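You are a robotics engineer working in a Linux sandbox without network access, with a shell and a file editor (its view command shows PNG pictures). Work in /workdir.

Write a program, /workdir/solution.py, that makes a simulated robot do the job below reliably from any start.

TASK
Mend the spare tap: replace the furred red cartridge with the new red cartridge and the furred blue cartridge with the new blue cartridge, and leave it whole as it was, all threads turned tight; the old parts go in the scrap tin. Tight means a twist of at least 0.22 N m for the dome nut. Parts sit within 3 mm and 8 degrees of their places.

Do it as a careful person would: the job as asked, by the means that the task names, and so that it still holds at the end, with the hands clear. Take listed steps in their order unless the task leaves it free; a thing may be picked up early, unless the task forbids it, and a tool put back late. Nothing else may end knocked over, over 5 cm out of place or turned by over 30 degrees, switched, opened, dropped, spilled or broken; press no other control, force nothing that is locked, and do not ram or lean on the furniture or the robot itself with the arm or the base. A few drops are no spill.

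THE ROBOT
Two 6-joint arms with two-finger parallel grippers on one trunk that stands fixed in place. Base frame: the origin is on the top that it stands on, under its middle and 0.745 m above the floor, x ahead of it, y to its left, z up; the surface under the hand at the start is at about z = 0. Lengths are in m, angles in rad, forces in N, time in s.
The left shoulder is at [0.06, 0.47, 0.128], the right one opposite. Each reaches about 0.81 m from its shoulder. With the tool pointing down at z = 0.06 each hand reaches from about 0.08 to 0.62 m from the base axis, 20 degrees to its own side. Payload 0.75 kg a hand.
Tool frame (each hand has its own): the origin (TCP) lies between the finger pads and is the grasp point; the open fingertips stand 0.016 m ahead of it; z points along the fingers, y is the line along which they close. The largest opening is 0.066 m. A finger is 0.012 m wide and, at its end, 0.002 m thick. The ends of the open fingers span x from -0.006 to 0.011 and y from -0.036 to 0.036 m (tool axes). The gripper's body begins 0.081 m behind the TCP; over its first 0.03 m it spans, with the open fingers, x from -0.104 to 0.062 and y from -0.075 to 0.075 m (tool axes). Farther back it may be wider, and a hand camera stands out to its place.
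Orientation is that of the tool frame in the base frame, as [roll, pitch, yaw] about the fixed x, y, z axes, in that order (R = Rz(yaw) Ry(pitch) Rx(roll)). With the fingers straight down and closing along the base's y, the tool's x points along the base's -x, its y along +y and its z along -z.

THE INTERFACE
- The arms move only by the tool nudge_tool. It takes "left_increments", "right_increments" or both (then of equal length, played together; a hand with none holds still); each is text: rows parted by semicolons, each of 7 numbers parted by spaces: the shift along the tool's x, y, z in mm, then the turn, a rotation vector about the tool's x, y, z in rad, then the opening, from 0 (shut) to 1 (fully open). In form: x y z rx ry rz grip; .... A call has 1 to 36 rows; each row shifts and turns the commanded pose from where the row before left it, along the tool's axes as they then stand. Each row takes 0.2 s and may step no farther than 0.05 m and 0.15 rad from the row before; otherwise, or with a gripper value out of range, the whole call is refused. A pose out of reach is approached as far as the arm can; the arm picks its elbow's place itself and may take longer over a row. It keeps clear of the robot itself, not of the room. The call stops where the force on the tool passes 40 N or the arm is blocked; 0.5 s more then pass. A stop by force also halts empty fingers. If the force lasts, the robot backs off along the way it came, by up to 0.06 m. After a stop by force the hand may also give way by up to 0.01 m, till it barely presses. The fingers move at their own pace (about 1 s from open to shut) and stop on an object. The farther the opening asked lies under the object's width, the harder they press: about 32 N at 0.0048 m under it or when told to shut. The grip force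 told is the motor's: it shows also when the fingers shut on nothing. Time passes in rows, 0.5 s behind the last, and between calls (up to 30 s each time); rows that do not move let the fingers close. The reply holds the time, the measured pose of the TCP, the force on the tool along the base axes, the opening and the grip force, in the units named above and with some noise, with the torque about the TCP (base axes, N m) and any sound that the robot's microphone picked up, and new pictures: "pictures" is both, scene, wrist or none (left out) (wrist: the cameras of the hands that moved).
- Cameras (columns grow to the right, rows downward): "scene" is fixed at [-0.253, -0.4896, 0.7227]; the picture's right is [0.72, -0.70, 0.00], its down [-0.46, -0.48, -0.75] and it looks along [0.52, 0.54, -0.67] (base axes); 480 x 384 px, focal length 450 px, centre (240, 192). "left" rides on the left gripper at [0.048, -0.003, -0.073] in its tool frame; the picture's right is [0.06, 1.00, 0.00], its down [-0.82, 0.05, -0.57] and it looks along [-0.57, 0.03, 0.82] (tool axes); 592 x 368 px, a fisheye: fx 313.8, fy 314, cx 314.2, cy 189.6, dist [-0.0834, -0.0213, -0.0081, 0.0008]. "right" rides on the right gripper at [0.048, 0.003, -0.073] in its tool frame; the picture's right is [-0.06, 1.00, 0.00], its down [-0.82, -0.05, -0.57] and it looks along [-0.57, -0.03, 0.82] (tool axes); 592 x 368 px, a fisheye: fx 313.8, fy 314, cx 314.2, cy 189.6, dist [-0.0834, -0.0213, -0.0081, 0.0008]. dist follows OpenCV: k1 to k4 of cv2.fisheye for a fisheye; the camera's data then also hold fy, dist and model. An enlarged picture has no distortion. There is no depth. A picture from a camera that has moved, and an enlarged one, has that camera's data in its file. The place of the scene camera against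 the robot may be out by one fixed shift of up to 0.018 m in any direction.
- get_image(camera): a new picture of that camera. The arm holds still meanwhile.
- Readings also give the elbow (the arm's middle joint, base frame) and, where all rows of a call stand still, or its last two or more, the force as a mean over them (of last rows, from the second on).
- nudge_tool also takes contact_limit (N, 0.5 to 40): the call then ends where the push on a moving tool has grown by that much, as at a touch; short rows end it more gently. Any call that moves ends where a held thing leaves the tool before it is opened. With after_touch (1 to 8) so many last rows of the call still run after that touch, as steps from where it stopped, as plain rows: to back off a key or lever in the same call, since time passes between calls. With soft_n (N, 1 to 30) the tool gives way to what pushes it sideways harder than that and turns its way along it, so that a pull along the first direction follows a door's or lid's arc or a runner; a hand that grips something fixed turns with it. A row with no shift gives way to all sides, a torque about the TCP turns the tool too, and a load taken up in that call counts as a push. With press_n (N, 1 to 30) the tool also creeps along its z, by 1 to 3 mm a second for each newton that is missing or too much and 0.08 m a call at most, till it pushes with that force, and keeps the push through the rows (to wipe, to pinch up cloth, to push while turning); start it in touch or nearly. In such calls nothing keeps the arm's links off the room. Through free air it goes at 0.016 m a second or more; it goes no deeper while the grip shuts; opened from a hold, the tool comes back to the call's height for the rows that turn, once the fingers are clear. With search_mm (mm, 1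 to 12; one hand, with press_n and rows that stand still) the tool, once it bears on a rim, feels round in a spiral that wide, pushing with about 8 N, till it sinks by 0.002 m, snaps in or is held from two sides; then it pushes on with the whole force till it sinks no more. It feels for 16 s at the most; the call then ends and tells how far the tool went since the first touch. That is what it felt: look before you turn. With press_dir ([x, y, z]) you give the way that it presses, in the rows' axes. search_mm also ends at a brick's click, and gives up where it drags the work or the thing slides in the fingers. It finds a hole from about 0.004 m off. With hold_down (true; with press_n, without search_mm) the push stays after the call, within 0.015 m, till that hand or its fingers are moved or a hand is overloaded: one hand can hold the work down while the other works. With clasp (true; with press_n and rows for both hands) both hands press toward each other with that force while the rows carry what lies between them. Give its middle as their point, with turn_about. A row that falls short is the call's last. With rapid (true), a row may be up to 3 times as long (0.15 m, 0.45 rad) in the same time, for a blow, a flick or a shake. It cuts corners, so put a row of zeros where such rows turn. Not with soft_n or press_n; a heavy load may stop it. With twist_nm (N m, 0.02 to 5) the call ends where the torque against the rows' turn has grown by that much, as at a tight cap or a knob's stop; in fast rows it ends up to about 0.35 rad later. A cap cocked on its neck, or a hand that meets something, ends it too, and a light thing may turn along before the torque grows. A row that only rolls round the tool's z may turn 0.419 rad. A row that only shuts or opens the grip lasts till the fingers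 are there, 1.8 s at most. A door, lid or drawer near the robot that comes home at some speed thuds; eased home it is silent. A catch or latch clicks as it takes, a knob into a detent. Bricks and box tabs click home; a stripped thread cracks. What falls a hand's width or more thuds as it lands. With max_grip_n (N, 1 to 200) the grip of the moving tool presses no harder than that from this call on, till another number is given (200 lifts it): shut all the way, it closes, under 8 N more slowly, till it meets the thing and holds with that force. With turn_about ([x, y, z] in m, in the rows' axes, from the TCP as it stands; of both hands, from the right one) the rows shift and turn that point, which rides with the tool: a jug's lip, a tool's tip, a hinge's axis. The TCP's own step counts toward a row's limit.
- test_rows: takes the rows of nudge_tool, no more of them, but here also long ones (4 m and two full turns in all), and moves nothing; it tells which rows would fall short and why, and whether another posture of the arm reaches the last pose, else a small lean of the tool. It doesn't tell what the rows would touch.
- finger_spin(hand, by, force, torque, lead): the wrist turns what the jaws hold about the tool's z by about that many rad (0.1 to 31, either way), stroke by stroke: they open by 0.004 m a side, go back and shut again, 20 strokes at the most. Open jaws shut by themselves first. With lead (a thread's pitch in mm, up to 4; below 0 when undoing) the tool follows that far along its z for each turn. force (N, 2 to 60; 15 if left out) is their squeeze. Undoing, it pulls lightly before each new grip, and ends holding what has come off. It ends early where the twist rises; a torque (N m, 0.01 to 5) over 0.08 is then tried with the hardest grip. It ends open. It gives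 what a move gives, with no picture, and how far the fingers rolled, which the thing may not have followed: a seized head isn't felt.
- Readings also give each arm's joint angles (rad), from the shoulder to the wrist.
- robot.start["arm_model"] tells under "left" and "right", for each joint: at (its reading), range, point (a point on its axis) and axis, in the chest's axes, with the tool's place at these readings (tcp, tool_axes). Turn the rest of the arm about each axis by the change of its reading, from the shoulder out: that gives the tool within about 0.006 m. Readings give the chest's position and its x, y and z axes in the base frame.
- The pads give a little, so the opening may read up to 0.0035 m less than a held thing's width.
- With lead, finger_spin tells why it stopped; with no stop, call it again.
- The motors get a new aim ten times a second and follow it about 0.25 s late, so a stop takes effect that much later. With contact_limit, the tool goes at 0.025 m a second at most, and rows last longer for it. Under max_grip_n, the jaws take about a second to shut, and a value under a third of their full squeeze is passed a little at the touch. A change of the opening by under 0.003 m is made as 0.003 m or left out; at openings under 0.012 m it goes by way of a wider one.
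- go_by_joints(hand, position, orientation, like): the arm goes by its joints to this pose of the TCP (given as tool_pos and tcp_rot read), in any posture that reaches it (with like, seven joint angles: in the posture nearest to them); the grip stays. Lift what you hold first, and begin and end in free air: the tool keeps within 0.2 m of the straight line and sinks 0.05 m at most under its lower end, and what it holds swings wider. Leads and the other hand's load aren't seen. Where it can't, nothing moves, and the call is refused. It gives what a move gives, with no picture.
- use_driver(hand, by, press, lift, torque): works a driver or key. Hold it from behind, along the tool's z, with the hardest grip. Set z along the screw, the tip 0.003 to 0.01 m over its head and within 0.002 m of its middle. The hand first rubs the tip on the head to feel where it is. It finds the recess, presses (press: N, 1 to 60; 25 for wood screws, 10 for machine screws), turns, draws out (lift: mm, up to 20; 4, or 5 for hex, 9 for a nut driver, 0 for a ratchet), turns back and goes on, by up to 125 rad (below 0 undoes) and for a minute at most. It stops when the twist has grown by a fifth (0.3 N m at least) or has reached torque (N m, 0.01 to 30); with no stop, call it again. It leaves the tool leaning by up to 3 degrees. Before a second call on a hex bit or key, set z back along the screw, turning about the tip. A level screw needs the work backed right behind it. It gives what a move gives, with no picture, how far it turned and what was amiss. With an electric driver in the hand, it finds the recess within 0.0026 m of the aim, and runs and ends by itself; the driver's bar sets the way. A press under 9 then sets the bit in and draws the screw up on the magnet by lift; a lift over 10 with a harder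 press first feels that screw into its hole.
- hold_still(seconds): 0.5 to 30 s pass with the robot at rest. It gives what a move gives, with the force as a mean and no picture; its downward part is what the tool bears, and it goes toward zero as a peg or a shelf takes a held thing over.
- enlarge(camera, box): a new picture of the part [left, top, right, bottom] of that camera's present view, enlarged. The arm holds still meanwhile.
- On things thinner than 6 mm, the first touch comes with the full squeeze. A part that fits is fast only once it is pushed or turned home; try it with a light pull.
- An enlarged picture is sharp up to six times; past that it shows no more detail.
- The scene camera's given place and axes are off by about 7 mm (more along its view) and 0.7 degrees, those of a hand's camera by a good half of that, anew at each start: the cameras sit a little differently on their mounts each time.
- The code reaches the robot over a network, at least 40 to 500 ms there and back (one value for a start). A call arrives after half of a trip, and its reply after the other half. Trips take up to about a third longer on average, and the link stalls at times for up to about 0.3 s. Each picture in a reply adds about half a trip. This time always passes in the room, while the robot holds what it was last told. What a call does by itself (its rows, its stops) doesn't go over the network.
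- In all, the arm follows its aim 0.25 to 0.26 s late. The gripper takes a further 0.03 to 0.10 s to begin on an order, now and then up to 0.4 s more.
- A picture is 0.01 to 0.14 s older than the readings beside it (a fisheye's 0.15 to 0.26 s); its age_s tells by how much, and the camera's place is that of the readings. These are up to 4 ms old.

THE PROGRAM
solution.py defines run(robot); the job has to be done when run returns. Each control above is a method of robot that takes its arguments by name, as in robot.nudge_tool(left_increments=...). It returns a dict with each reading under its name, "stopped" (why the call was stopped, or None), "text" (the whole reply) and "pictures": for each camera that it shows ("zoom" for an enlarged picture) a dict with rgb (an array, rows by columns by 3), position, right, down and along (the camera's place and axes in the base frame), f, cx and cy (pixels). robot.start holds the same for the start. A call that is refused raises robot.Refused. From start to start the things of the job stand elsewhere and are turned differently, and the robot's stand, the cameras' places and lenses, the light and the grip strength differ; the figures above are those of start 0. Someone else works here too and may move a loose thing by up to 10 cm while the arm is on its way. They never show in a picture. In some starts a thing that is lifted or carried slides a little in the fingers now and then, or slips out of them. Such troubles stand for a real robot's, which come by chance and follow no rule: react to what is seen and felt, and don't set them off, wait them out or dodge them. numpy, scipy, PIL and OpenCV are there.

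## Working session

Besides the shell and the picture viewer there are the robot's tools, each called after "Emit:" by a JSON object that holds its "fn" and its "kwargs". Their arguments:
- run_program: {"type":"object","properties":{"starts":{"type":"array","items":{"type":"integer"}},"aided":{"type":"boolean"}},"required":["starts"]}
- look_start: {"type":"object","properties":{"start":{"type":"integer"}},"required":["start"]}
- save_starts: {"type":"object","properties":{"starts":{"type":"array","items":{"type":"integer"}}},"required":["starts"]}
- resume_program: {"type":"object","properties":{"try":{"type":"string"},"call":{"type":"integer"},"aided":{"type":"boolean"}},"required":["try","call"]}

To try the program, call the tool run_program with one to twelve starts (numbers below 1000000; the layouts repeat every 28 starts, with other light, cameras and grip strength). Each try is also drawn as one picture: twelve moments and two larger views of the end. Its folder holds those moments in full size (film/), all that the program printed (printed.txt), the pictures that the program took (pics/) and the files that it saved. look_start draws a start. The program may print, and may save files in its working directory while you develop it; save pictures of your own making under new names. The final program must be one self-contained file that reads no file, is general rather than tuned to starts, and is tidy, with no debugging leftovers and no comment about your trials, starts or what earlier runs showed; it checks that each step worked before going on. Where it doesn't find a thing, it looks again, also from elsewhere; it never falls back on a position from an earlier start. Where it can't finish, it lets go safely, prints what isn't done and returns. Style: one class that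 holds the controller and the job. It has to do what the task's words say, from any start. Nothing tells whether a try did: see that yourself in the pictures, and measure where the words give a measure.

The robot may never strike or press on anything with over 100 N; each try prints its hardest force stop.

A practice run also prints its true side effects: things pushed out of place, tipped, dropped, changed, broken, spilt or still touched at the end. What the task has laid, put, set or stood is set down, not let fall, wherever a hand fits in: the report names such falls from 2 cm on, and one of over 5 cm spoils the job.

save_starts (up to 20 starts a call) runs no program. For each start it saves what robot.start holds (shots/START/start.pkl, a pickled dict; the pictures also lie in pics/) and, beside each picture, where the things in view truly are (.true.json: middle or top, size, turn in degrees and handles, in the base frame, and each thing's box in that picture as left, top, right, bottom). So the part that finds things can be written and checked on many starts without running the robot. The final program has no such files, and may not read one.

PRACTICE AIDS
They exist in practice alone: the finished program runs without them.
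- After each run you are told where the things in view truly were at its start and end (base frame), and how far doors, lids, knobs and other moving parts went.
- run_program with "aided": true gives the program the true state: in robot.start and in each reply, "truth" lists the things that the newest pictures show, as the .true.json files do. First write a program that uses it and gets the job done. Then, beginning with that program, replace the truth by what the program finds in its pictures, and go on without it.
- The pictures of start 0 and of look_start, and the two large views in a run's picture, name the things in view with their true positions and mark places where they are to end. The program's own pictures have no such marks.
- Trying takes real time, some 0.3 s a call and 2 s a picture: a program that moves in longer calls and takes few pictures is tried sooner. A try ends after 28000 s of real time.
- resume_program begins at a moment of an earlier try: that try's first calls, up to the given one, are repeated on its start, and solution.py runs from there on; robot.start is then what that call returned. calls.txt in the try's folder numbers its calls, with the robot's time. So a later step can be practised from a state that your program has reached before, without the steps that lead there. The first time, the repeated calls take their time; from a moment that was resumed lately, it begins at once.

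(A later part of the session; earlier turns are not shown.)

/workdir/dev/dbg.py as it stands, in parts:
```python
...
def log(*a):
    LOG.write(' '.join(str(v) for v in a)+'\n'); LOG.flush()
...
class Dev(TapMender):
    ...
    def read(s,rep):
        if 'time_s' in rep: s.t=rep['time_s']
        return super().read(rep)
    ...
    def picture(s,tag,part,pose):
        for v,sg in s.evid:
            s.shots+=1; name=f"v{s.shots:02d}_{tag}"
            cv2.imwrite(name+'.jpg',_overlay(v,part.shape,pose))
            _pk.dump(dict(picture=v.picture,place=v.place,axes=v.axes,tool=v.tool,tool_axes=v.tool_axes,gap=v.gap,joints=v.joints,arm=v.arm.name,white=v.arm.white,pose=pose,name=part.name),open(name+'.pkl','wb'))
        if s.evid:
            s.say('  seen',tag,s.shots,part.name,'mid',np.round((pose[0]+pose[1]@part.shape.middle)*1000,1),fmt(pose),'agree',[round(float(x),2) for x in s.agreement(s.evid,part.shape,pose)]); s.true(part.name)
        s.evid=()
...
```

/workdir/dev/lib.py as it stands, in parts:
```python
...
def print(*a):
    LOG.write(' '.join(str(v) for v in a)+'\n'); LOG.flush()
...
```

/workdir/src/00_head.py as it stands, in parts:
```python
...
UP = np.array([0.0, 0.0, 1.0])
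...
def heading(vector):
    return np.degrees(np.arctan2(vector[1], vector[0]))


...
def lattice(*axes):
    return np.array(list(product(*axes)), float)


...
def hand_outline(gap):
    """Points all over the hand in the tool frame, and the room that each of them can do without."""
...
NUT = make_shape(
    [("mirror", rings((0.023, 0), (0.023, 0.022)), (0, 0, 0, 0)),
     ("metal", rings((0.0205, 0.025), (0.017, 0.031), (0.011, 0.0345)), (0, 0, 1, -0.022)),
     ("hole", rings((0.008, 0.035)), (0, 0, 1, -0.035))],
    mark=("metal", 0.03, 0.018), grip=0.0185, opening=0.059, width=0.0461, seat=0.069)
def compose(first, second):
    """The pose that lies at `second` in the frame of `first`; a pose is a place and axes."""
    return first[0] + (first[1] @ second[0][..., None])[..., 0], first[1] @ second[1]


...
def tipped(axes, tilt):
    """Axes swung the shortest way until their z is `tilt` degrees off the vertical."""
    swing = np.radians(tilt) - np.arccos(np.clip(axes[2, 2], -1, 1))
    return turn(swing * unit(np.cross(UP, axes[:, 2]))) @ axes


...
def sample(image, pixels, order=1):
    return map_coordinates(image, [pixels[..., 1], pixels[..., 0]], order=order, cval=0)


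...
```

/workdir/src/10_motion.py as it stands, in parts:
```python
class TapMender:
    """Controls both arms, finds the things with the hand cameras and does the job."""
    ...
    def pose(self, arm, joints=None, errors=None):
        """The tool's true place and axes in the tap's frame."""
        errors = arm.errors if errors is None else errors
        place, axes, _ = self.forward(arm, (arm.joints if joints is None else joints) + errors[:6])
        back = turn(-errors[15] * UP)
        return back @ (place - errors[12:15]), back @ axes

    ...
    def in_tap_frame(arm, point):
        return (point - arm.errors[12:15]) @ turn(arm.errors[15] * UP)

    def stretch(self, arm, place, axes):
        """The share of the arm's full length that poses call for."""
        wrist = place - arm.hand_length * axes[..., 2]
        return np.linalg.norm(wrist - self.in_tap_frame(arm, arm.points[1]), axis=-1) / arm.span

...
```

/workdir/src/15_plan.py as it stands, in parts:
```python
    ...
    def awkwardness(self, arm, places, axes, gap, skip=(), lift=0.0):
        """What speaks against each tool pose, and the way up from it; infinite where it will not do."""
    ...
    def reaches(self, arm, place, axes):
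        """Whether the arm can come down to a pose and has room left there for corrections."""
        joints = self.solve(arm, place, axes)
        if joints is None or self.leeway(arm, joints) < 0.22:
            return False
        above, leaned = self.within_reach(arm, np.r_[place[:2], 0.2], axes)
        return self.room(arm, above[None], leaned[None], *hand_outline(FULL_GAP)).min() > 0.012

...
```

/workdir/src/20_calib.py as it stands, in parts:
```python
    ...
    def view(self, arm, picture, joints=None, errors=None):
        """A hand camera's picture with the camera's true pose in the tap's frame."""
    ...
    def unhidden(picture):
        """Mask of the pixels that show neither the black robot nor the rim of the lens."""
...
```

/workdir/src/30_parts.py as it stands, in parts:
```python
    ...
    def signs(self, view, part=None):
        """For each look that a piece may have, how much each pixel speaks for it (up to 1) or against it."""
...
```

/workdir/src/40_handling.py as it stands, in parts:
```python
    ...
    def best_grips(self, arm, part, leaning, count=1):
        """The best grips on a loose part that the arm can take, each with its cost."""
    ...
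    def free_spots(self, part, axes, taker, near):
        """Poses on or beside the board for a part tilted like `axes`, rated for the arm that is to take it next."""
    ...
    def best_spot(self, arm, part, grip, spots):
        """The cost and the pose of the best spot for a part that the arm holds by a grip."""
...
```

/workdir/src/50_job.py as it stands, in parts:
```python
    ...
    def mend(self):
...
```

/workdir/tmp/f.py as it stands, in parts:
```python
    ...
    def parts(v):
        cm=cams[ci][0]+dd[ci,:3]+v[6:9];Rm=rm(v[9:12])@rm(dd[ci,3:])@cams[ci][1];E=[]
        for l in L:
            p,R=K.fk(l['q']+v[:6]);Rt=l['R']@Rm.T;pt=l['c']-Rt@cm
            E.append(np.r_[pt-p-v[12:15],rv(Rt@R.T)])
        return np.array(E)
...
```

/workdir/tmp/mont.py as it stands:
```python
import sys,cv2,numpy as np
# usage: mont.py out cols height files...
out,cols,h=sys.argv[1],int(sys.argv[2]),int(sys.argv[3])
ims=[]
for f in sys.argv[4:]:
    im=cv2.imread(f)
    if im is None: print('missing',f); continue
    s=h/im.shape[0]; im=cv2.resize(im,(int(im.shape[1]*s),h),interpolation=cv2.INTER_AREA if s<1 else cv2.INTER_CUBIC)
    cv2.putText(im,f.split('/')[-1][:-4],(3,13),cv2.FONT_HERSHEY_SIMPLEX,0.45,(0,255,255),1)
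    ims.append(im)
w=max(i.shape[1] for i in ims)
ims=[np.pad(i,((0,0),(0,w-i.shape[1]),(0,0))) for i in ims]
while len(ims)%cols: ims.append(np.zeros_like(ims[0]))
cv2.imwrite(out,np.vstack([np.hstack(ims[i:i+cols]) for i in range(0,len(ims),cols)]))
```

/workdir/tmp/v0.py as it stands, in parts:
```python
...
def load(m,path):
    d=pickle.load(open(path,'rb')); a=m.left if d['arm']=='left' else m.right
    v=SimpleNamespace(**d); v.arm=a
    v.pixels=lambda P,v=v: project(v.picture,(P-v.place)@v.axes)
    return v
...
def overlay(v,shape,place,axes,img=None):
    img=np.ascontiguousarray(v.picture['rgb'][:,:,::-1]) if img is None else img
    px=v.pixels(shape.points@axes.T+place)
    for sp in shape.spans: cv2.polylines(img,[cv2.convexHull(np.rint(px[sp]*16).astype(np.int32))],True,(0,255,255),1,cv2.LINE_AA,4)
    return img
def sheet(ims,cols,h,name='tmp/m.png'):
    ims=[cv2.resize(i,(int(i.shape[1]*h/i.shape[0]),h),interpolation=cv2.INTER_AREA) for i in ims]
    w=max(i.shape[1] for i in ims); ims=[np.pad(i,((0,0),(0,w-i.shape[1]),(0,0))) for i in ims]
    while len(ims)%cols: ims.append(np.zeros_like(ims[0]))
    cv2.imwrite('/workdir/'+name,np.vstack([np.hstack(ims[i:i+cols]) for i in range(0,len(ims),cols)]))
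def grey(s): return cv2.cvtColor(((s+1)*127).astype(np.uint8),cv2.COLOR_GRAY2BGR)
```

View /workdir/tmp/m1.png

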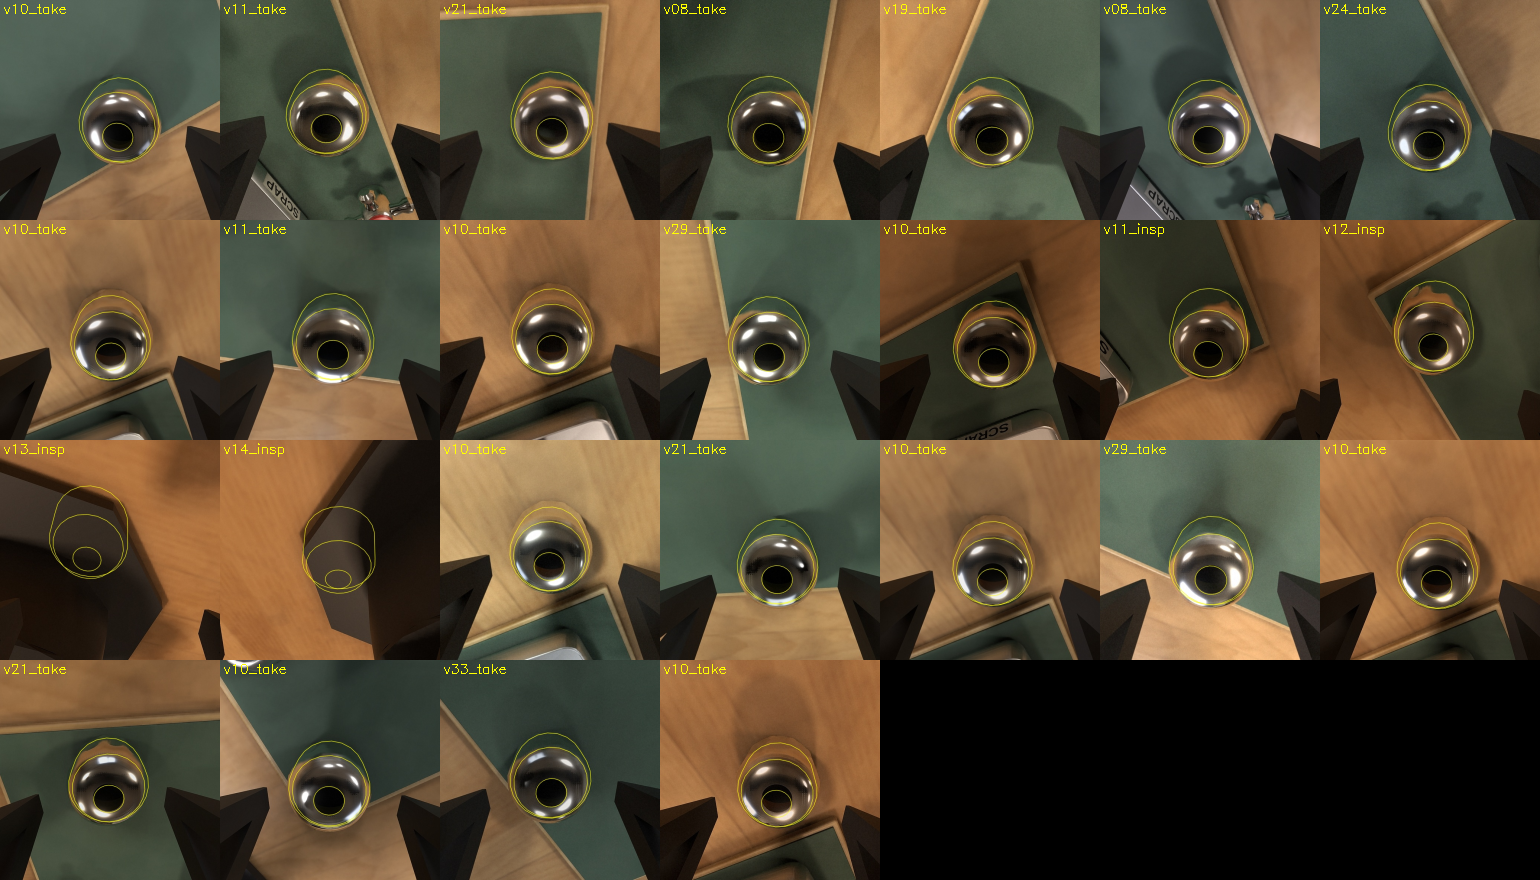

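View /workdir/tmp/m2.png

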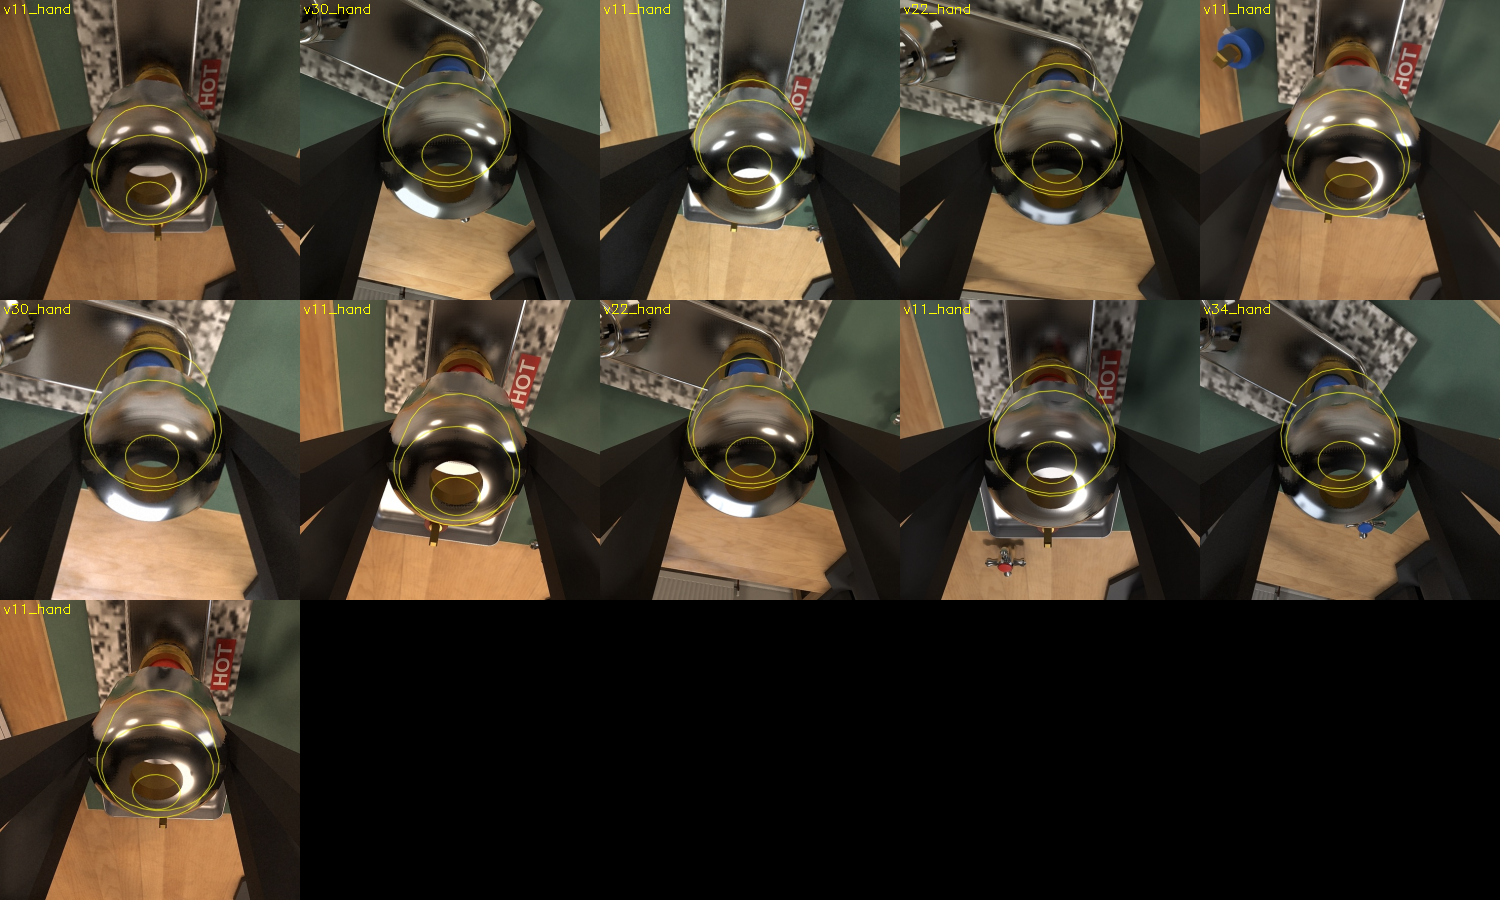

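```bash
cd /workdir && cat tmp/off.py; cat tmp/dry.py; grep "flat\|candidates" runs/029_start43/log.txt | head; python3 tmp/mont.py tmp/m1.png 2 500 runs/029_start43/v14_insp.jpg runs/029_start43/v15_insp.jpg
```

```text
import pickle,sys,glob,numpy as np,cv2,json
src=''.join(open(f).read() for f in sorted(glob.glob('/workdir/src/[0-8]*.py')))
exec(src)
np.set_printoptions(precision=2,suppress=True,linewidth=200)
class Rb:
    def __init__(s,n): s.start=pickle.load(open(f'/workdir/shots/{n}/start.pkl','rb'))
exec(open('/workdir/tmp/off.py').read())
import time
def fmt(pose):
    p,A=pose; return f"{np.round(p*1000).astype(int)} yaw={heading(A[:,0]):.0f} z={np.round(A[:,2]*57.3).astype(int)}"
def truth(n):
    T={}
    for f in glob.glob(f'/workdir/shots/{n}/pics/*true.json'):
        J=json.load(open(f))
        for t in (J if isinstance(J,list) else J['things']): T[t['name']]=t
    return T
class Dry(TapMender):
    verbose=False
    def __init__(s,n,seed=0,moves=0):
        super().__init__(Rb(n)); s.T=truth(n); s.rng=np.random.default_rng(seed+1000*n); s.trouble=[]; s.takes=0; s.moves=moves; s.notes=[]; s.minroom=1
        s.O=np.array(s.T['green work board']['centre'])*[1,1,0]+[.03,0,0]
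    def say(s,*a):
        s.notes.append(' '.join(map(str,a)))
        if s.verbose: print(*a)
    def find_tap(s):
        for a in s.arms: a.errors[12:15]=s.O; a.errors[:6]=np.radians(s.rng.normal(0,[.1,.4,.4,2,1,2])); a.expected=a.errors.copy()
    def calibrate(s,arm):
        side=arm.side
        s.travel(arm, np.array([0.02, 0.35 * side, 0.2]), downward(90 * side, -22))
        for y, height, yaw in ((0.16, 0.24, -90), (0.09, 0.26, 0), (0.09, 0.175, 0), (0.09, 0.175, 80),(0.09, 0.175, -90), (0.09, 0.175, -170), (0.2, 0.125, -100)):
            s.move(arm, s.within_reach(arm, [0, y * side, height], downward(yaw * side)))
    def take_stock(s):
        s.furniture['tin']=block((0,.228,0),(*TIN,TIN_RIM))
        L=s.T.get('spare tap leaflet',dict(centre=s.O+[.27,0,0],yaw=-90)); lean=turn([0,LEAFLET_LEAN,0]); axes=upright(L['yaw']+90); place=(np.array(L['centre'])-s.O)*[1,1,0]-axes[:,0]*.0965
        s.furniture["leaflet"] = block(place + axes @ lean @ [0.1, 0, 0.065], (0.1, LEAFLET_HALF + 0.01, 0.265),0.0, axes @ lean)
        for p in s.parts:
            if p.state=='lost':
                t=s.T.get(p.name)
                if t is None: s.say('unknown',p.name); t=dict(centre=s.O+[.09,-.05,.04],yaw=0,tilt=0)
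                A=upright(t['yaw']-90)
                if t['tilt']>30: A=upright(wrap(t['yaw']+90,180)*(abs(t['tilt']-64)>1))@turn([0,np.radians(min(t['tilt'],180-t['tilt'])),0])@upright(s.rng.choice([90,-90]))
                p.pose=np.array(t['centre'])-s.O-A@p.shape.middle,A; p.state='loose'; s.say(p.name,fmt(p.pose))
    def follow(s,arm,path,*a,**k):
        arm.aside=False; arm.joints=path[-1]; 
    def jaws(s,arm,gap,force=200): arm.gap=gap
    def shut_on(s,arm,part,width,more=0): arm.gap=width
    def rest(s,*a): pass
    def look(s,*a,**k): return None
    def close_up(s,*a,**k): return None
    def find_tin(s,v): pass
    def recheck_tap(s,a): pass
    def agreement(s,*a): return np.ones(2)
    def refine(s,ev,shape,pose,*a,**k): return pose[0]+s.rng.normal(0,.001,3)*[1,1,0],upright(s.rng.normal(0,2))@pose[1]
    def fit_anyhow(s,ev,shape,mark,r): return s.now.pose
    def inspect(s,part): s.now=part; return super().inspect(part)
    def look_in_hand(s,arm):
        p=arm.load; p.pose=p.pose[0]+s.rng.normal(0,.001,3)*[1,0,1],turn([0,s.rng.normal(0,.02)*(p.shape is CARTRIDGE),0])@p.pose[1]
    def settle(s,arm,place,axes,*a,**k): s.push(arm,place,axes,0)
    def drive(s,arm,place,axes,limit,**k):
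        short={4:.012,8:.008}.get(limit,0)
        if limit==4 and abs(abs(place[1])-.09)<.008 and abs(place[0])<.005: short=.004
        s.push(arm,place+short*UP,axes,0); return short
    def unscrew(s,arm,nut): s.roll(arm,-STROKE); assert s.leeway(arm,arm.joints)>0
    def screw_on(s,arm,tool): s.let_go(arm,'fitted')
    def press_on(s,arm,tool): s.let_go(arm,'fitted'); s.move(arm,(s.valve(arm,.18),tool[1]))
    def find(s,part):
        if part.state=='loose' and s.inspect(part): return
        raise Trouble('cannot inspect '+part.name+fmt(part.pose))
    def disturb(s,part):
        for _ in range(200):
            d=s.rng.uniform(.02,.1)*upright(s.rng.uniform(0,360))[:,0]; A=upright(s.rng.uniform(-40,40))@part.pose[1]; P=part.pose[0]+d
            mid=P+A@part.shape.middle; P[2]=s.floor(mid)-(part.shape.points@A[2]).min()
            if s.floor(mid)<.01 and s.room(s.left,P[None]+.02*UP,A[None],part.shape.points,0,[part.name]).min()>.005:
                part.pose=P,A; part.sure=False; s.say('MOVED',part.name,fmt(part.pose)); return
    def take(s,arm,part,grip):
        if s.rng.random()<s.moves and part.name not in s.trouble:
            s.disturb(part); s.trouble.append(part.name); raise Trouble('moved')
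        s.takes+=1; s.say('take',arm.name,part.name,fmt(compose(part.pose,grip))); super().take(arm,part,grip)
    def put_down(s,arm,pose,state='loose'):
        s.say('put',arm.name,arm.load.name,fmt(pose)); super().put_down(arm,pose,state)
    def persist(s,step,*things):
        def wrapped(*t):
            try: return step(*t)
            except Trouble as e:
                if str(e)!='moved': s.say('TROUBLE',step.__name__,e); s.bad.append(f'{step.__name__}: {e}')
                raise
        return super().persist(wrapped,*things)
def go(n,seed=0,moves=0,verbose=False,cls=Dry):
    t0=time.time(); m=cls(n,seed,moves); m.bad=[]; m.verbose=verbose; m.mend()
    ok=all(p.state==('scrapped' if p.furred else 'fitted') for p in m.parts)
    print(n,seed,'ok' if ok else 'FAILED',m.O[:2],'takes',m.takes,f'{time.time()-t0:.0f}s',m.bad[:3],flush=True)
    if not ok and not verbose: print('\n'.join('      '+l for l in m.notes if l.startswith('MOVED'))[-200:])
    return m
if __name__=='__main__':
    np.set_printoptions(precision=3)
    ns=eval(sys.argv[1]); 
    for n in ns: go(n,int(sys.argv[2]),float(sys.argv[3]),len(ns)==1)
[75 t=134] flat [174.8 -17.9   0. ] yaw=-0.7 z=[ 0.   0.  57.3] 0.87
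[75 t=134] flat [ -0.4 226.3   0. ] yaw=0.2 z=[ 0.   0.  57.3] 0.9
[75 t=134] candidates new red cartridge ['[-147.4 -225.5   10.9] yaw=-56.8 z=[ 0.   0.  57.3]']
[75 t=134] candidates new blue cartridge ['[ 113.7 -168.6   13.8] yaw=-104.4 z=[56.7  0.5 -8.6]']
[280 t=562] flat [ -0.9 231.4   0. ] yaw=0.9 z=[ 0.   0.  57.3] 0.63
```

View /workdir/tmp/m1.png

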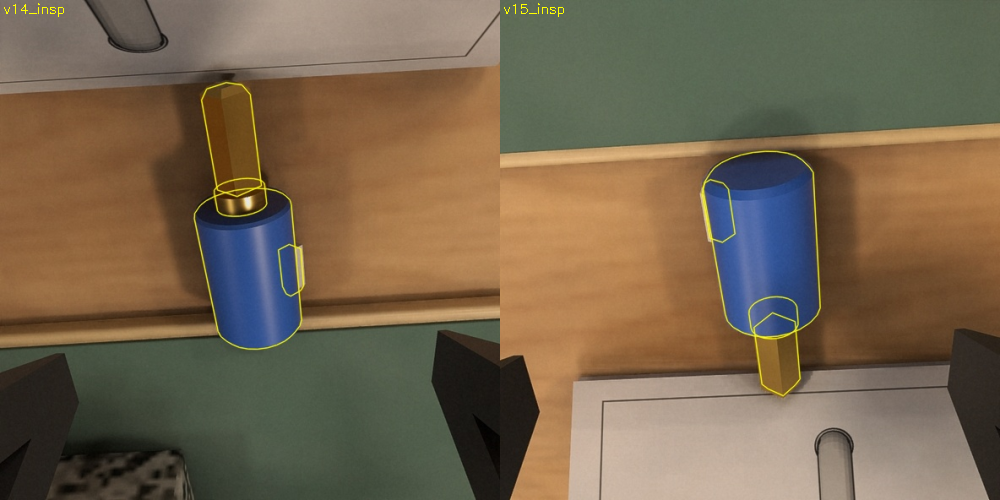

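```bash
cd /workdir && cat > tmp/st.py <<'E'
exec(open('/workdir/tmp/v0.py').read())
def fmt(pose):
    p,A=pose; return f"{np.round(p*1000,1)} yaw={heading(A[:,0]):.1f} z={np.round(A[:,2]*57.3,1)}"
class R2:
    def __init__(s,run): s.start=pickle.load(open(f'/workdir/runs/{run}/start.pkl','rb'))
def state(run,k,cls=TapMender):
    m=cls(R2(run)); m.work_through=lambda steps: None; m.mend()
    first,n,arms,parts,m.furniture,m.O=pickle.load(open(f'/workdir/runs/{run}/step{k}.pkl','rb'))
    for p,d in zip(m.parts,parts): p.__dict__.update(d)
    for a,d in zip(m.arms,arms): a.__dict__.update(d); a.load=next((p for p in m.parts if p.name==d['load']),None)
    return m
E
cat > tmp/s1.py <<'E'
exec(open('/workdir/tmp/st.py').read())
m=state('029_start43',12); p=m.parts[7]; p.pose=load(m,'runs/029_start43/v15_insp.pkl').pose; print(fmt(p.pose), m.O)
np.set_printoptions(precision=3)
for arm in m.arms:
    grips,costs=m.grips(p.shape,p.pose,True); places,axes=compose(p.pose,grips)
    st=m.stretch(arm,places+.025*UP,axes)
    room=np.min([m.room(arm,places+r*UP,axes,*hand_outline(p.shape.opening),[p.name]) for r in (0,.025,.05)],0)
    aw=m.awkwardness(arm,places,axes,p.shape.opening,[p.name],.05)
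    print(arm.name,'stretch ok',(st<.985).sum(),'room ok',(room.min(1)>.008).sum(),'both',np.isfinite(aw).sum(),'reach',sum(m.reaches(arm,places[i],axes[i]) for i in np.flatnonzero(np.isfinite(aw))))
    for i in [i for i in np.argsort(-room.min(1)) if st[i]<.985][:8]: print('   ',fmt((places[i],axes[i])),st[i].round(3),room[i].min().round(4),room[i].argmin())
    print(len(m.best_grips(arm,p,True,30)))
E
python3 tmp/s1.py
```

```text
[ 110.6 -167.1   13.7] yaw=-88.3 z=[57.2  3.1 -1.6] [ 0.31 -0.05  0.  ]
left stretch ok 0 room ok 53 both 0 reach 0
0
right stretch ok 324 room ok 53 both 53 reach 50
    [ 122.6 -166.5   24.4] yaw=3.1 z=[ 20.5   1.1 -53.5] 0.655 0.016 8
    [ 132.6 -165.9   24.1] yaw=3.1 z=[ 20.5   1.1 -53.5] 0.668 0.0158 8
    [ 142.6 -165.4   23.8] yaw=3.1 z=[ 20.5   1.1 -53.5] 0.68 0.0155 8
    [ 122.6 -166.5   24.4] yaw=3.1 z=[  7.    0.4 -56.9] 0.722 0.0154 8
    [ 142.6 -165.4   23.8] yaw=3.1 z=[ 32.8   1.8 -46.9] 0.617 0.0152 0
    [ 132.6 -165.9   24.1] yaw=3.1 z=[  7.    0.4 -56.9] 0.735 0.0151 8
    [ 142.6 -165.4   23.8] yaw=3.1 z=[  7.    0.4 -56.9] 0.748 0.0148 8
    [ 122.6 -166.5   24.4] yaw=3.1 z=[ -7.   -0.4 -56.9] 0.788 0.0143 8
30
```

```bash
cd /workdir && cat >> tmp/s1.py <<'E'
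arm=m.right
G=m.best_grips(arm,p,True,30)
for tilt in (0,90):
  for nx in m.arms:
    spots=m.free_spots(p,tipped(p.pose[1],tilt),nx,p.pose[0])
    print('tilt',tilt,nx.name,'spots',len(spots.costs))
    if nx is arm:
      for c,g in G:
        pl,ax=compose(spots.poses,g); aw=m.awkwardness(arm,pl,ax,p.shape.opening,[p.name],.025)
        print('   ',round(c,2),fmt(compose(p.pose,g)),np.isfinite(aw).sum(),m.best_spot(arm,p,g,spots)[0])
E
python3 tmp/s1.py | tail -66
```

```text
    [ 122.6 -166.5   24.4] yaw=3.1 z=[ -7.   -0.4 -56.9] 0.788 0.0143 8
30
tilt 0 left spots 379
tilt 0 right spots 999
    1.33 [ 142.6 -165.4   17.8] yaw=3.1 z=[  7.    0.4 -56.9] 0 inf
    1.42 [ 142.6 -165.4   17.8] yaw=3.1 z=[ 20.5   1.1 -53.5] 0 inf
    1.48 [ 142.6 -165.4   20.8] yaw=-176.9 z=[  7.    0.4 -56.9] 0 inf
    1.49 [ 142.6 -165.4   20.8] yaw=3.1 z=[  7.    0.4 -56.9] 0 inf
    1.52 [ 142.6 -165.4   20.8] yaw=3.1 z=[ -7.   -0.4 -56.9] 0 inf
    1.56 [ 142.6 -165.4   20.8] yaw=3.1 z=[ 20.5   1.1 -53.5] 0 inf
    1.57 [ 142.6 -165.4   20.8] yaw=-176.9 z=[ 20.5   1.1 -53.5] 0 inf
    1.62 [ 132.6 -165.9   18.1] yaw=3.1 z=[  7.    0.4 -56.9] 0 inf
    1.66 [ 142.6 -165.4   23.8] yaw=-176.9 z=[  7.    0.4 -56.9] 0 inf
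    1.67 [ 142.6 -165.4   23.8] yaw=3.1 z=[  7.    0.4 -56.9] 0 inf
    1.69 [ 142.6 -165.4   23.8] yaw=3.1 z=[ -7.   -0.4 -56.9] 0 inf
    1.73 [ 142.6 -165.4   23.8] yaw=-176.9 z=[ 20.5   1.1 -53.5] 0 inf
    1.74 [ 142.6 -165.4   23.8] yaw=3.1 z=[ 20.5   1.1 -53.5] 0 inf
    1.76 [ 132.6 -165.9   18.1] yaw=3.1 z=[ 20.5   1.1 -53.5] 0 inf
    1.79 [ 132.6 -165.9   21.1] yaw=3.1 z=[  7.    0.4 -56.9] 0 inf
    1.8 [ 132.6 -165.9   21.1] yaw=3.1 z=[ -7.   -0.4 -56.9] 0 inf
    1.84 [ 132.6 -165.9   21.1] yaw=-176.9 z=[  7.    0.4 -56.9] 0 inf
    1.89 [ 132.6 -165.9   21.1] yaw=3.1 z=[ 20.5   1.1 -53.5] 0 inf
    1.89 [ 142.6 -165.4   17.8] yaw=3.1 z=[ 32.8   1.8 -46.9] 0 inf
    1.93 [ 142.6 -165.4   20.8] yaw=-176.9 z=[ 32.8   1.8 -46.9] 0 inf
    1.98 [ 132.6 -165.9   24.1] yaw=3.1 z=[  7.    0.4 -56.9] 0 inf
    1.99 [ 132.6 -165.9   24.1] yaw=3.1 z=[ -7.   -0.4 -56.9] 0 inf
    2.0 [ 132.6 -165.9   24.1] yaw=-176.9 z=[  7.    0.4 -56.9] 0 inf
    2.01 [ 132.6 -165.9   21.1] yaw=-176.9 z=[ 20.5   1.1 -53.5] 0 inf
    2.02 [ 142.6 -165.4   20.8] yaw=3.1 z=[ 32.8   1.8 -46.9] 0 inf
    2.05 [ 122.6 -166.5   18.4] yaw=3.1 z=[  7.    0.4 -56.9] 0 inf
    2.05 [ 132.6 -165.9   24.1] yaw=3.1 z=[ 20.5   1.1 -53.5] 0 inf
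    2.06 [ 122.6 -166.5   18.4] yaw=3.1 z=[ -7.   -0.4 -56.9] 0 inf
    2.07 [ 142.6 -165.4   23.8] yaw=-176.9 z=[ 32.8   1.8 -46.9] 0 inf
    2.16 [ 132.6 -165.9   24.1] yaw=-176.9 z=[ 20.5   1.1 -53.5] 0 inf
tilt 90 left spots 0
tilt 90 right spots 0
    1.33 [ 142.6 -165.4   17.8] yaw=3.1 z=[  7.    0.4 -56.9] 0 inf
    1.42 [ 142.6 -165.4   17.8] yaw=3.1 z=[ 20.5   1.1 -53.5] 0 inf
    1.48 [ 142.6 -165.4   20.8] yaw=-176.9 z=[  7.    0.4 -56.9] 0 inf
    1.49 [ 142.6 -165.4   20.8] yaw=3.1 z=[  7.    0.4 -56.9] 0 inf
    1.52 [ 142.6 -165.4   20.8] yaw=3.1 z=[ -7.   -0.4 -56.9] 0 inf
    1.56 [ 142.6 -165.4   20.8] yaw=3.1 z=[ 20.5   1.1 -53.5] 0 inf
    1.57 [ 142.6 -165.4   20.8] yaw=-176.9 z=[ 20.5   1.1 -53.5] 0 inf
    1.62 [ 132.6 -165.9   18.1] yaw=3.1 z=[  7.    0.4 -56.9] 0 inf
    1.66 [ 142.6 -165.4   23.8] yaw=-176.9 z=[  7.    0.4 -56.9] 0 inf
    1.67 [ 142.6 -165.4   23.8] yaw=3.1 z=[  7.    0.4 -56.9] 0 inf
    1.69 [ 142.6 -165.4   23.8] yaw=3.1 z=[ -7.   -0.4 -56.9] 0 inf
    1.73 [ 142.6 -165.4   23.8] yaw=-176.9 z=[ 20.5   1.1 -53.5] 0 inf
    1.74 [ 142.6 -165.4   23.8] yaw=3.1 z=[ 20.5   1.1 -53.5] 0 inf
    1.76 [ 132.6 -165.9   18.1] yaw=3.1 z=[ 20.5   1.1 -53.5] 0 inf
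    1.79 [ 132.6 -165.9   21.1] yaw=3.1 z=[  7.    0.4 -56.9] 0 inf
    1.8 [ 132.6 -165.9   21.1] yaw=3.1 z=[ -7.   -0.4 -56.9] 0 inf
    1.84 [ 132.6 -165.9   21.1] yaw=-176.9 z=[  7.    0.4 -56.9] 0 inf
    1.89 [ 132.6 -165.9   21.1] yaw=3.1 z=[ 20.5   1.1 -53.5] 0 inf
    1.89 [ 142.6 -165.4   17.8] yaw=3.1 z=[ 32.8   1.8 -46.9] 0 inf
    1.93 [ 142.6 -165.4   20.8] yaw=-176.9 z=[ 32.8   1.8 -46.9] 0 inf
    1.98 [ 132.6 -165.9   24.1] yaw=3.1 z=[  7.    0.4 -56.9] 0 inf
    1.99 [ 132.6 -165.9   24.1] yaw=3.1 z=[ -7.   -0.4 -56.9] 0 inf
    2.0 [ 132.6 -165.9   24.1] yaw=-176.9 z=[  7.    0.4 -56.9] 0 inf
    2.01 [ 132.6 -165.9   21.1] yaw=-176.9 z=[ 20.5   1.1 -53.5] 0 inf
    2.02 [ 142.6 -165.4   20.8] yaw=3.1 z=[ 32.8   1.8 -46.9] 0 inf
    2.05 [ 122.6 -166.5   18.4] yaw=3.1 z=[  7.    0.4 -56.9] 0 inf
    2.05 [ 132.6 -165.9   24.1] yaw=3.1 z=[ 20.5   1.1 -53.5] 0 inf
    2.06 [ 122.6 -166.5   18.4] yaw=3.1 z=[ -7.   -0.4 -56.9] 0 inf
    2.07 [ 142.6 -165.4   23.8] yaw=-176.9 z=[ 32.8   1.8 -46.9] 0 inf
    2.16 [ 132.6 -165.9   24.1] yaw=-176.9 z=[ 20.5   1.1 -53.5] 0 inf
```

```bash
cd /workdir && cat > tmp/n2.py <<'E'
exec(open('/workdir/tmp/st.py').read())
m=state('029_start30',10); nut=m.parts[1]
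ims=[]
for f in sorted(glob.glob('runs/02[5-9]*/v*.pkl')):
    d=pickle.load(open(f,'rb'))
    if 'nut' not in d['name'] or 'hand' in f: continue
    v=load(m,f); v.arm.white=v.white; sg=m.signs(v,nut)
    white=v.white; rgb=np.minimum(cv2.GaussianBlur(v.picture["rgb"], (0, 0), 0.7) / white, 255 / white.max()); level=rgb.max(2)
    px=v.pixels(NUT.points@v.pose[1].T+v.pose[0]); M=[]
    for sp in NUT.spans:
        k=np.zeros(level.shape,np.uint8); cv2.fillConvexPoly(k,cv2.convexHull(np.rint(px[sp]).astype(np.int32)),1); M.append(k>0)
    dome=M[1]&~M[2]; r,g,b=np.moveaxis(np.log(rgb+.02),-1,0)
    lit=dome&(level>.25)
    print(f[5:],v.white,'hole',np.percentile(level[M[2]],[20,50,80]),'dome',np.percentile(level[dome],[10,30,50,70,90,97]),'warm',np.median((r-g)[lit]).round(2),'cool',np.median((b-g)[lit]).round(2),'+',np.maximum(sg['metal'],0)[dome].mean().round(2),'-',np.minimum(sg['metal'],0)[dome].mean().round(2))
    if 'start30' in f or len(ims)<4: ims+= [overlay(v,NUT,*v.pose),grey(sg['metal'])]
sheet(ims,6,250)
E
python3 tmp/n2.py
```

```text
026_start8/v10_take.pkl [155. 146. 141.] hole [0.03 0.07 0.15] dome [0.21 0.37 0.5  0.63 0.98 1.65] warm 0.03 cool -0.06 + 0.61 - -0.03
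027_start1/v11_take.pkl [167. 154. 135.] hole [0.04 0.09 0.17] dome [0.23 0.35 0.47 0.63 1.13 1.53] warm 0.04 cool -0.07 + 0.57 - -0.04
027_start1/v21_take.pkl [166. 149. 133.] hole [0.05 0.15 0.25] dome [0.21 0.37 0.47 0.64 1.21 1.54] warm 0.05 cool -0.05 + 0.6 - -0.05
027_start3/v08_take.pkl [154. 141. 126.] hole [0.01 0.02 0.08] dome [0.12 0.25 0.31 0.51 0.74 1.65] warm 0.05 cool -0.08 + 0.39 - -0.04
027_start3/v19_take.pkl [147. 133. 121.] hole [0.02 0.06 0.12] dome [0.15 0.37 0.47 0.61 1.01 1.73] warm 0.04 cool -0.09 + 0.52 - -0.05
027_start4/v08_take.pkl [155. 145. 146.] hole [0.05 0.12 0.22] dome [0.28 0.42 0.52 0.66 1.32 1.65] warm 0.02 cool -0.03 + 0.7 - -0.04
027_start4/v24_take.pkl [141. 137. 134.] hole [0.03 0.08 0.17] dome [0.17 0.37 0.48 0.6  1.13 1.81] warm 0.02 cool -0.04 + 0.65 - -0.04
028_start34/v10_take.pkl [168. 155. 141.] hole [0.05 0.21 0.45] dome [0.18 0.37 0.45 0.58 1.06 1.52] warm 0.04 cool -0.06 + 0.41 - -0.02
028_start34/v11_take.pkl [168. 155. 141.] hole [0.02 0.04 0.12] dome [0.15 0.38 0.45 0.57 0.79 1.52] warm 0.03 cool -0.07 + 0.58 - -0.02
029_start28/v10_take.pkl [147.5 131.  115. ] hole [0.06 0.15 0.31] dome [0.22 0.43 0.53 0.68 1.29 1.73] warm 0.05 cool -0.06 + 0.49 - -0.05
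029_start28/v29_take.pkl [141. 136. 123.] hole [0.05 0.1  0.22] dome [0.29 0.49 0.6  0.79 1.74 1.81] warm 0.02 cool -0.03 + 0.76 - -0.02
029_start30/v10_take.pkl [156. 129. 104.] hole [0.01 0.04 0.13] dome [0.09 0.24 0.35 0.44 0.7  1.39] warm 0.1 cool -0.14 + 0.27 - -0.14
029_start30/v11_insp.pkl [156. 129. 104.] hole [0.01 0.04 0.08] dome [0.26 0.33 0.39 0.51 0.66 1.16] warm 0.1 cool -0.14 + 0.34 - -0.22
029_start30/v12_insp.pkl [156. 129. 104.] hole [0.03 0.09 0.19] dome [0.3  0.4  0.47 0.56 0.89 1.63] warm 0.07 cool -0.09 + 0.58 - -0.06
029_start30/v13_insp.pkl [156. 129. 104.] hole [0.15 0.17 0.23] dome [0.14 0.27 0.33 0.34 0.35 0.36] warm 0.02 cool 0.01 + 0.28 - 0.0
029_start30/v14_insp.pkl [156. 129. 104.] hole [0.46 0.46 0.47] dome [0.24 0.44 0.45 0.47 0.49 0.5 ] warm 0.01 cool 0.01 + 0.79 - -0.02
029_start33/v10_take.pkl [157. 156. 147.] hole [0.05 0.1  0.29] dome [0.21 0.41 0.48 0.6  1.12 1.62] warm 0.03 cool -0.05 + 0.5 - -0.01
029_start33/v21_take.pkl [164.  160.  147.5] hole [0.01 0.01 0.08] dome [0.15 0.33 0.43 0.55 0.77 1.55] warm 0.06 cool -0.09 + 0.45 - -0.06
029_start34/v10_take.pkl [168. 156. 141.] hole [0.05 0.21 0.45] dome [0.17 0.36 0.44 0.57 1.03 1.52] warm 0.05 cool -0.06 + 0.44 - -0.02
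029_start34/v29_take.pkl [186.  171.5 159. ] hole [0.09 0.15 0.21] dome [0.33 0.52 0.64 0.83 1.37 1.37] warm 0.01 cool -0.04 + 0.75 - -0.05
029_start35/v10_take.pkl [171. 147. 125.] hole [0.04 0.18 0.3 ] dome [0.18 0.36 0.43 0.54 1.04 1.49] warm 0.04 cool -0.05 + 0.48 - -0.02
029_start35/v21_take.pkl [153. 137. 119.] hole [0.03 0.06 0.14] dome [0.18 0.36 0.44 0.58 1.14 1.67] warm 0.05 cool -0.06 + 0.57 - -0.06
029_start38/v10_take.pkl [152. 145. 141.] hole [0.02 0.04 0.09] dome [0.19 0.39 0.47 0.58 0.88 1.68] warm 0.05 cool -0.08 + 0.54 - -0.09
029_start38/v33_take.pkl [149.  144.  138.5] hole [0.02 0.04 0.11] dome [0.15 0.31 0.39 0.52 0.88 1.6 ] warm 0.04 cool -0.06 + 0.53 - -0.03
029_start43/v10_take.pkl [185. 156. 133.] hole [0.05 0.19 0.45] dome [0.17 0.31 0.4  0.54 1.   1.38] warm 0.06 cool -0.08 + 0.39 - -0.04
```

View /workdir/tmp/m.png

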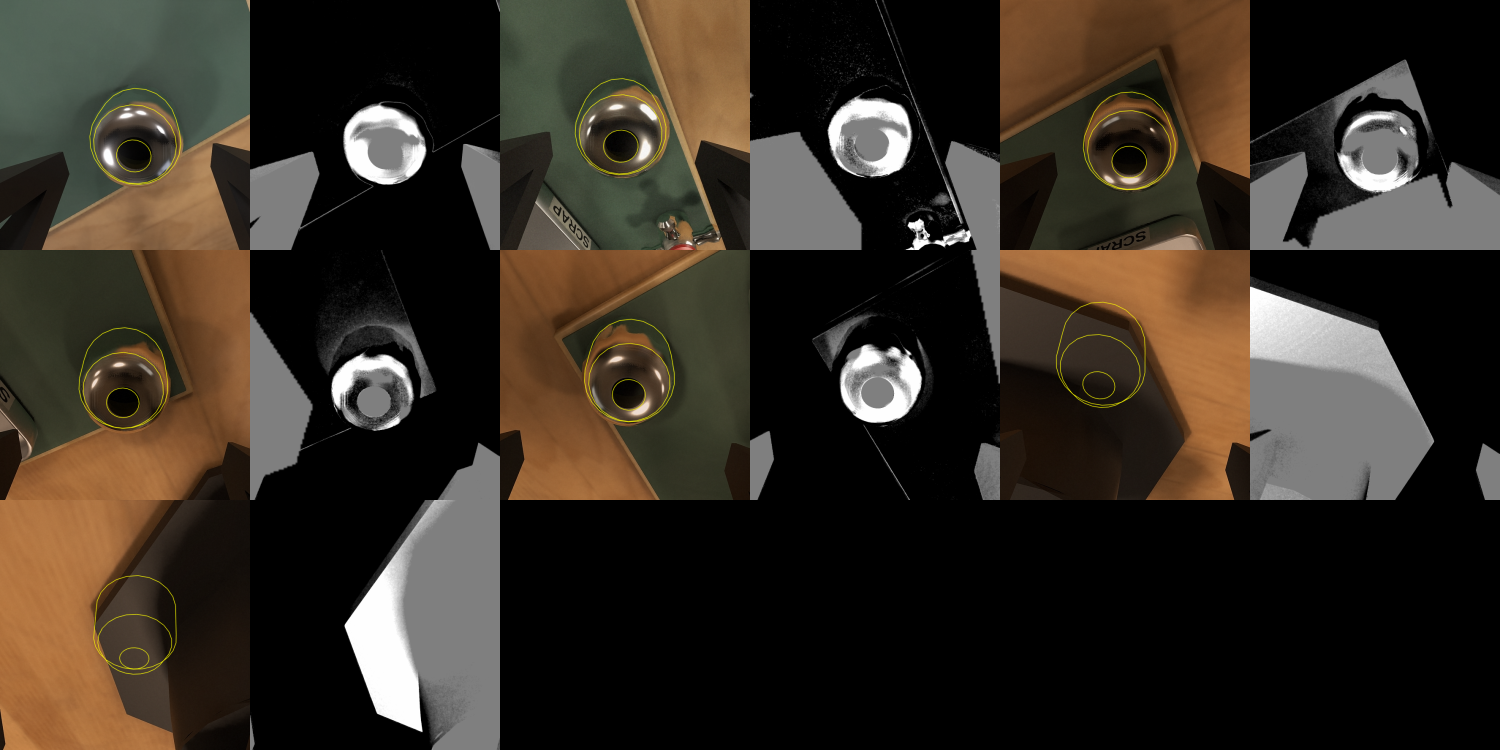

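```bash
cd /workdir && cat > tmp/n3.py <<'E'
exec(open('/workdir/tmp/st.py').read())
m=state('029_start30',10); arm=m.left
post=m.in_tap_frame(arm,arm.points[0]*[1,1,0]); print(post,arm.points[0],m.O)
ims=[]
d=pickle.load(open('runs/029_start30/left.pkl','rb'))
views=[m.view(arm,p,j) for p,j,g in d['views']]+[load(m,f'runs/029_start30/v{k}_insp.pkl') for k in (13,14)]
st=m.robot.start['pictures']['scene']
for v in [views[3],views[-2],views[-1]]:
    img=np.ascontiguousarray(np.clip(v.picture['rgb'][:,:,::-1]*1.6,0,255).astype(np.uint8))
    for h,z,c in ((.06,.04,(0,255,255)),(.1,0,(0,255,0)),(.1,.02,(255,255,0))):
        t=np.linspace(-1,1,20); P=np.vstack([np.c_[t,t*0-1],np.c_[t*0+1,t],np.c_[-t,t*0+1],np.c_[t*0-1,-t]])*h
        px=v.pixels(post+np.c_[P,np.full(80,z)]); cv2.polylines(img,[np.rint(np.clip(px,-3000,3000)).astype(np.int32)],True,c,1)
    ims.append(img)
ims.append(np.ascontiguousarray(st['rgb'][:,:,::-1]))
sheet(ims,2,450)
E
python3 tmp/n3.py
```

```text
[-0.2   0.47  0.  ] [0.06 0.47 0.08] [0.26 0.   0.  ]
```

View /workdir/tmp/m.png

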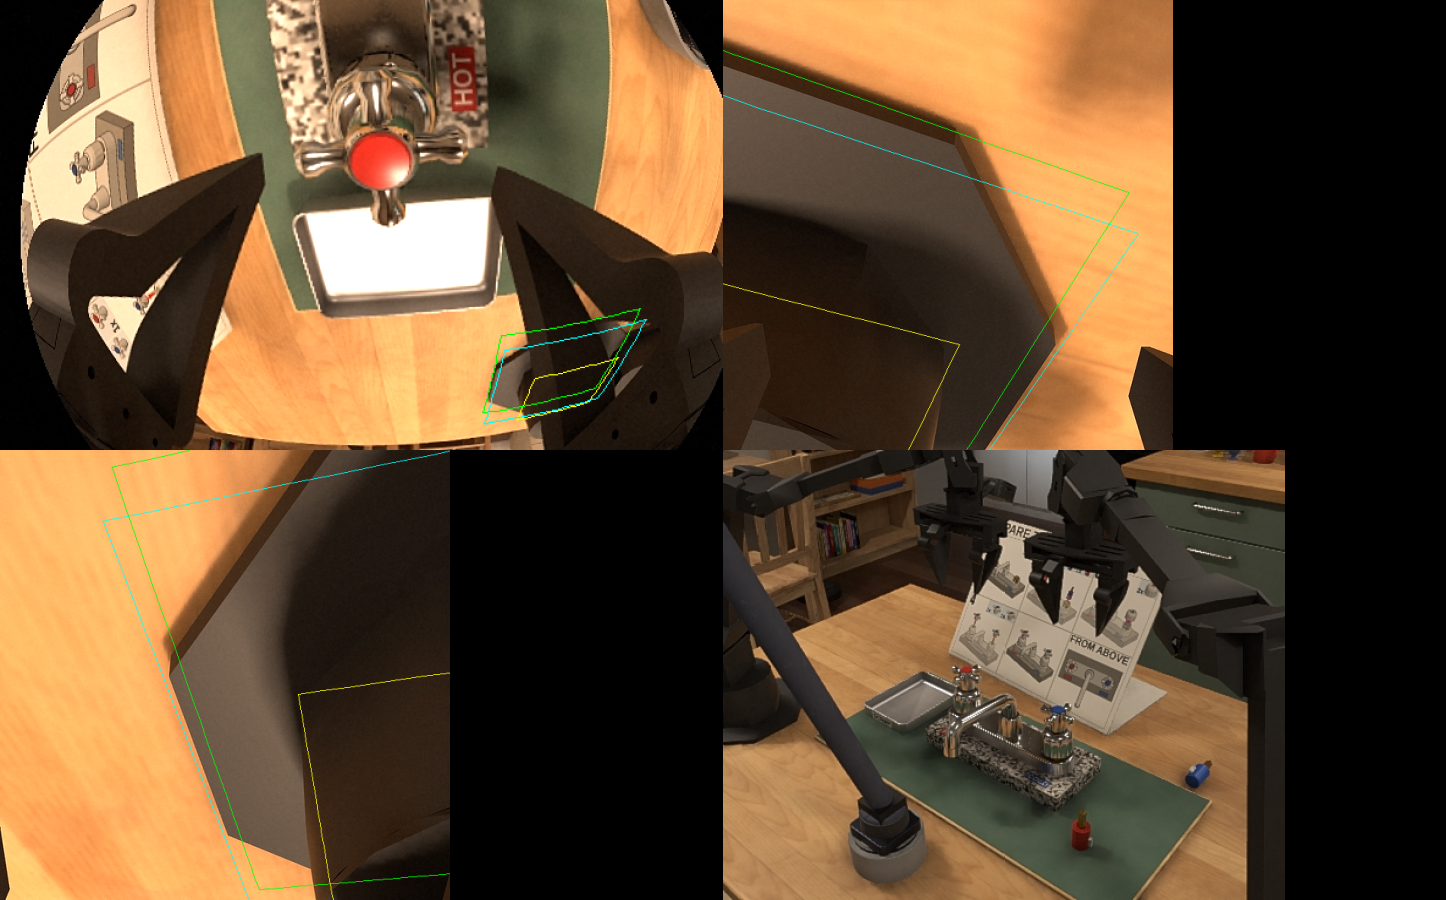

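```bash
cd /workdir && cat > tmp/n4.py <<'E'
exec(open('/workdir/tmp/st.py').read())
import os
for run in sorted(glob.glob('runs/02[5-9]*')):
    if not os.path.exists(run+'/left.pkl') or not os.path.exists(run+'/start.pkl'): continue
    m=TapMender(R2(run[5:])); out=[]
    for arm in m.arms:
        d=pickle.load(open(f'{run}/{arm.name}.pkl','rb')); arm.errors=d['errors']; W=[]
        P=np.vstack([lattice(np.arange(-.1,.1,.01),arm.side*np.arange(.32,.36,.01),[0]),lattice(np.arange(-.24,-.19,.01),arm.side*np.arange(.1,.25,.01),[0])])
        for p,j,g in d['views']:
            v=m.view(arm,p,j); px=v.pixels(P); px=px[sample(m.unhidden(p),px,0)>0].astype(int)
            r,g,b=np.log(cv2.GaussianBlur(p['rgb'],(0,0),.7)[px[:,1],px[:,0]]/d['white']+.02).T; W+=list(r-b)
        out.append(np.percentile(W,[5,25,50,75]))
    print(run,*out)
E
python3 tmp/n4.py
```

```text
runs/028_start28 [0.37 0.5  0.53 0.56] [0.41 0.48 0.51 0.53]
runs/028_start30 [0.42 0.5  0.57 0.6 ] [0.49 0.54 0.57 0.6 ]
runs/028_start33 [0.37 0.45 0.52 0.55] [0.48 0.53 0.56 0.58]
runs/028_start34 [0.28 0.42 0.47 0.51] [0.32 0.44 0.5  0.54]
runs/028_start35 [0.38 0.47 0.5  0.54] [0.42 0.48 0.51 0.54]
runs/028_start37 [0.42 0.49 0.54 0.57] [0.48 0.52 0.55 0.57]
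runs/028_start38 [0.39 0.47 0.53 0.55] [0.49 0.53 0.55 0.57]
runs/028_start43 [0.45 0.52 0.55 0.58] [0.47 0.51 0.54 0.56]
runs/029_start28 [0.35 0.49 0.53 0.56] [0.4  0.47 0.5  0.52]
runs/029_start30 [0.42 0.51 0.57 0.61] [0.49 0.54 0.58 0.6 ]
runs/029_start33 [0.36 0.45 0.52 0.55] [0.48 0.53 0.56 0.59]
runs/029_start34 [0.27 0.41 0.47 0.51] [0.32 0.43 0.49 0.54]
runs/029_start35 [0.37 0.46 0.49 0.53] [0.43 0.49 0.52 0.55]
runs/029_start37 [0.43 0.49 0.54 0.57] [0.48 0.52 0.54 0.56]
runs/029_start38 [0.4  0.47 0.52 0.55] [0.49 0.52 0.54 0.56]
runs/029_start43 [0.45 0.52 0.55 0.58] [0.47 0.51 0.54 0.56]
```

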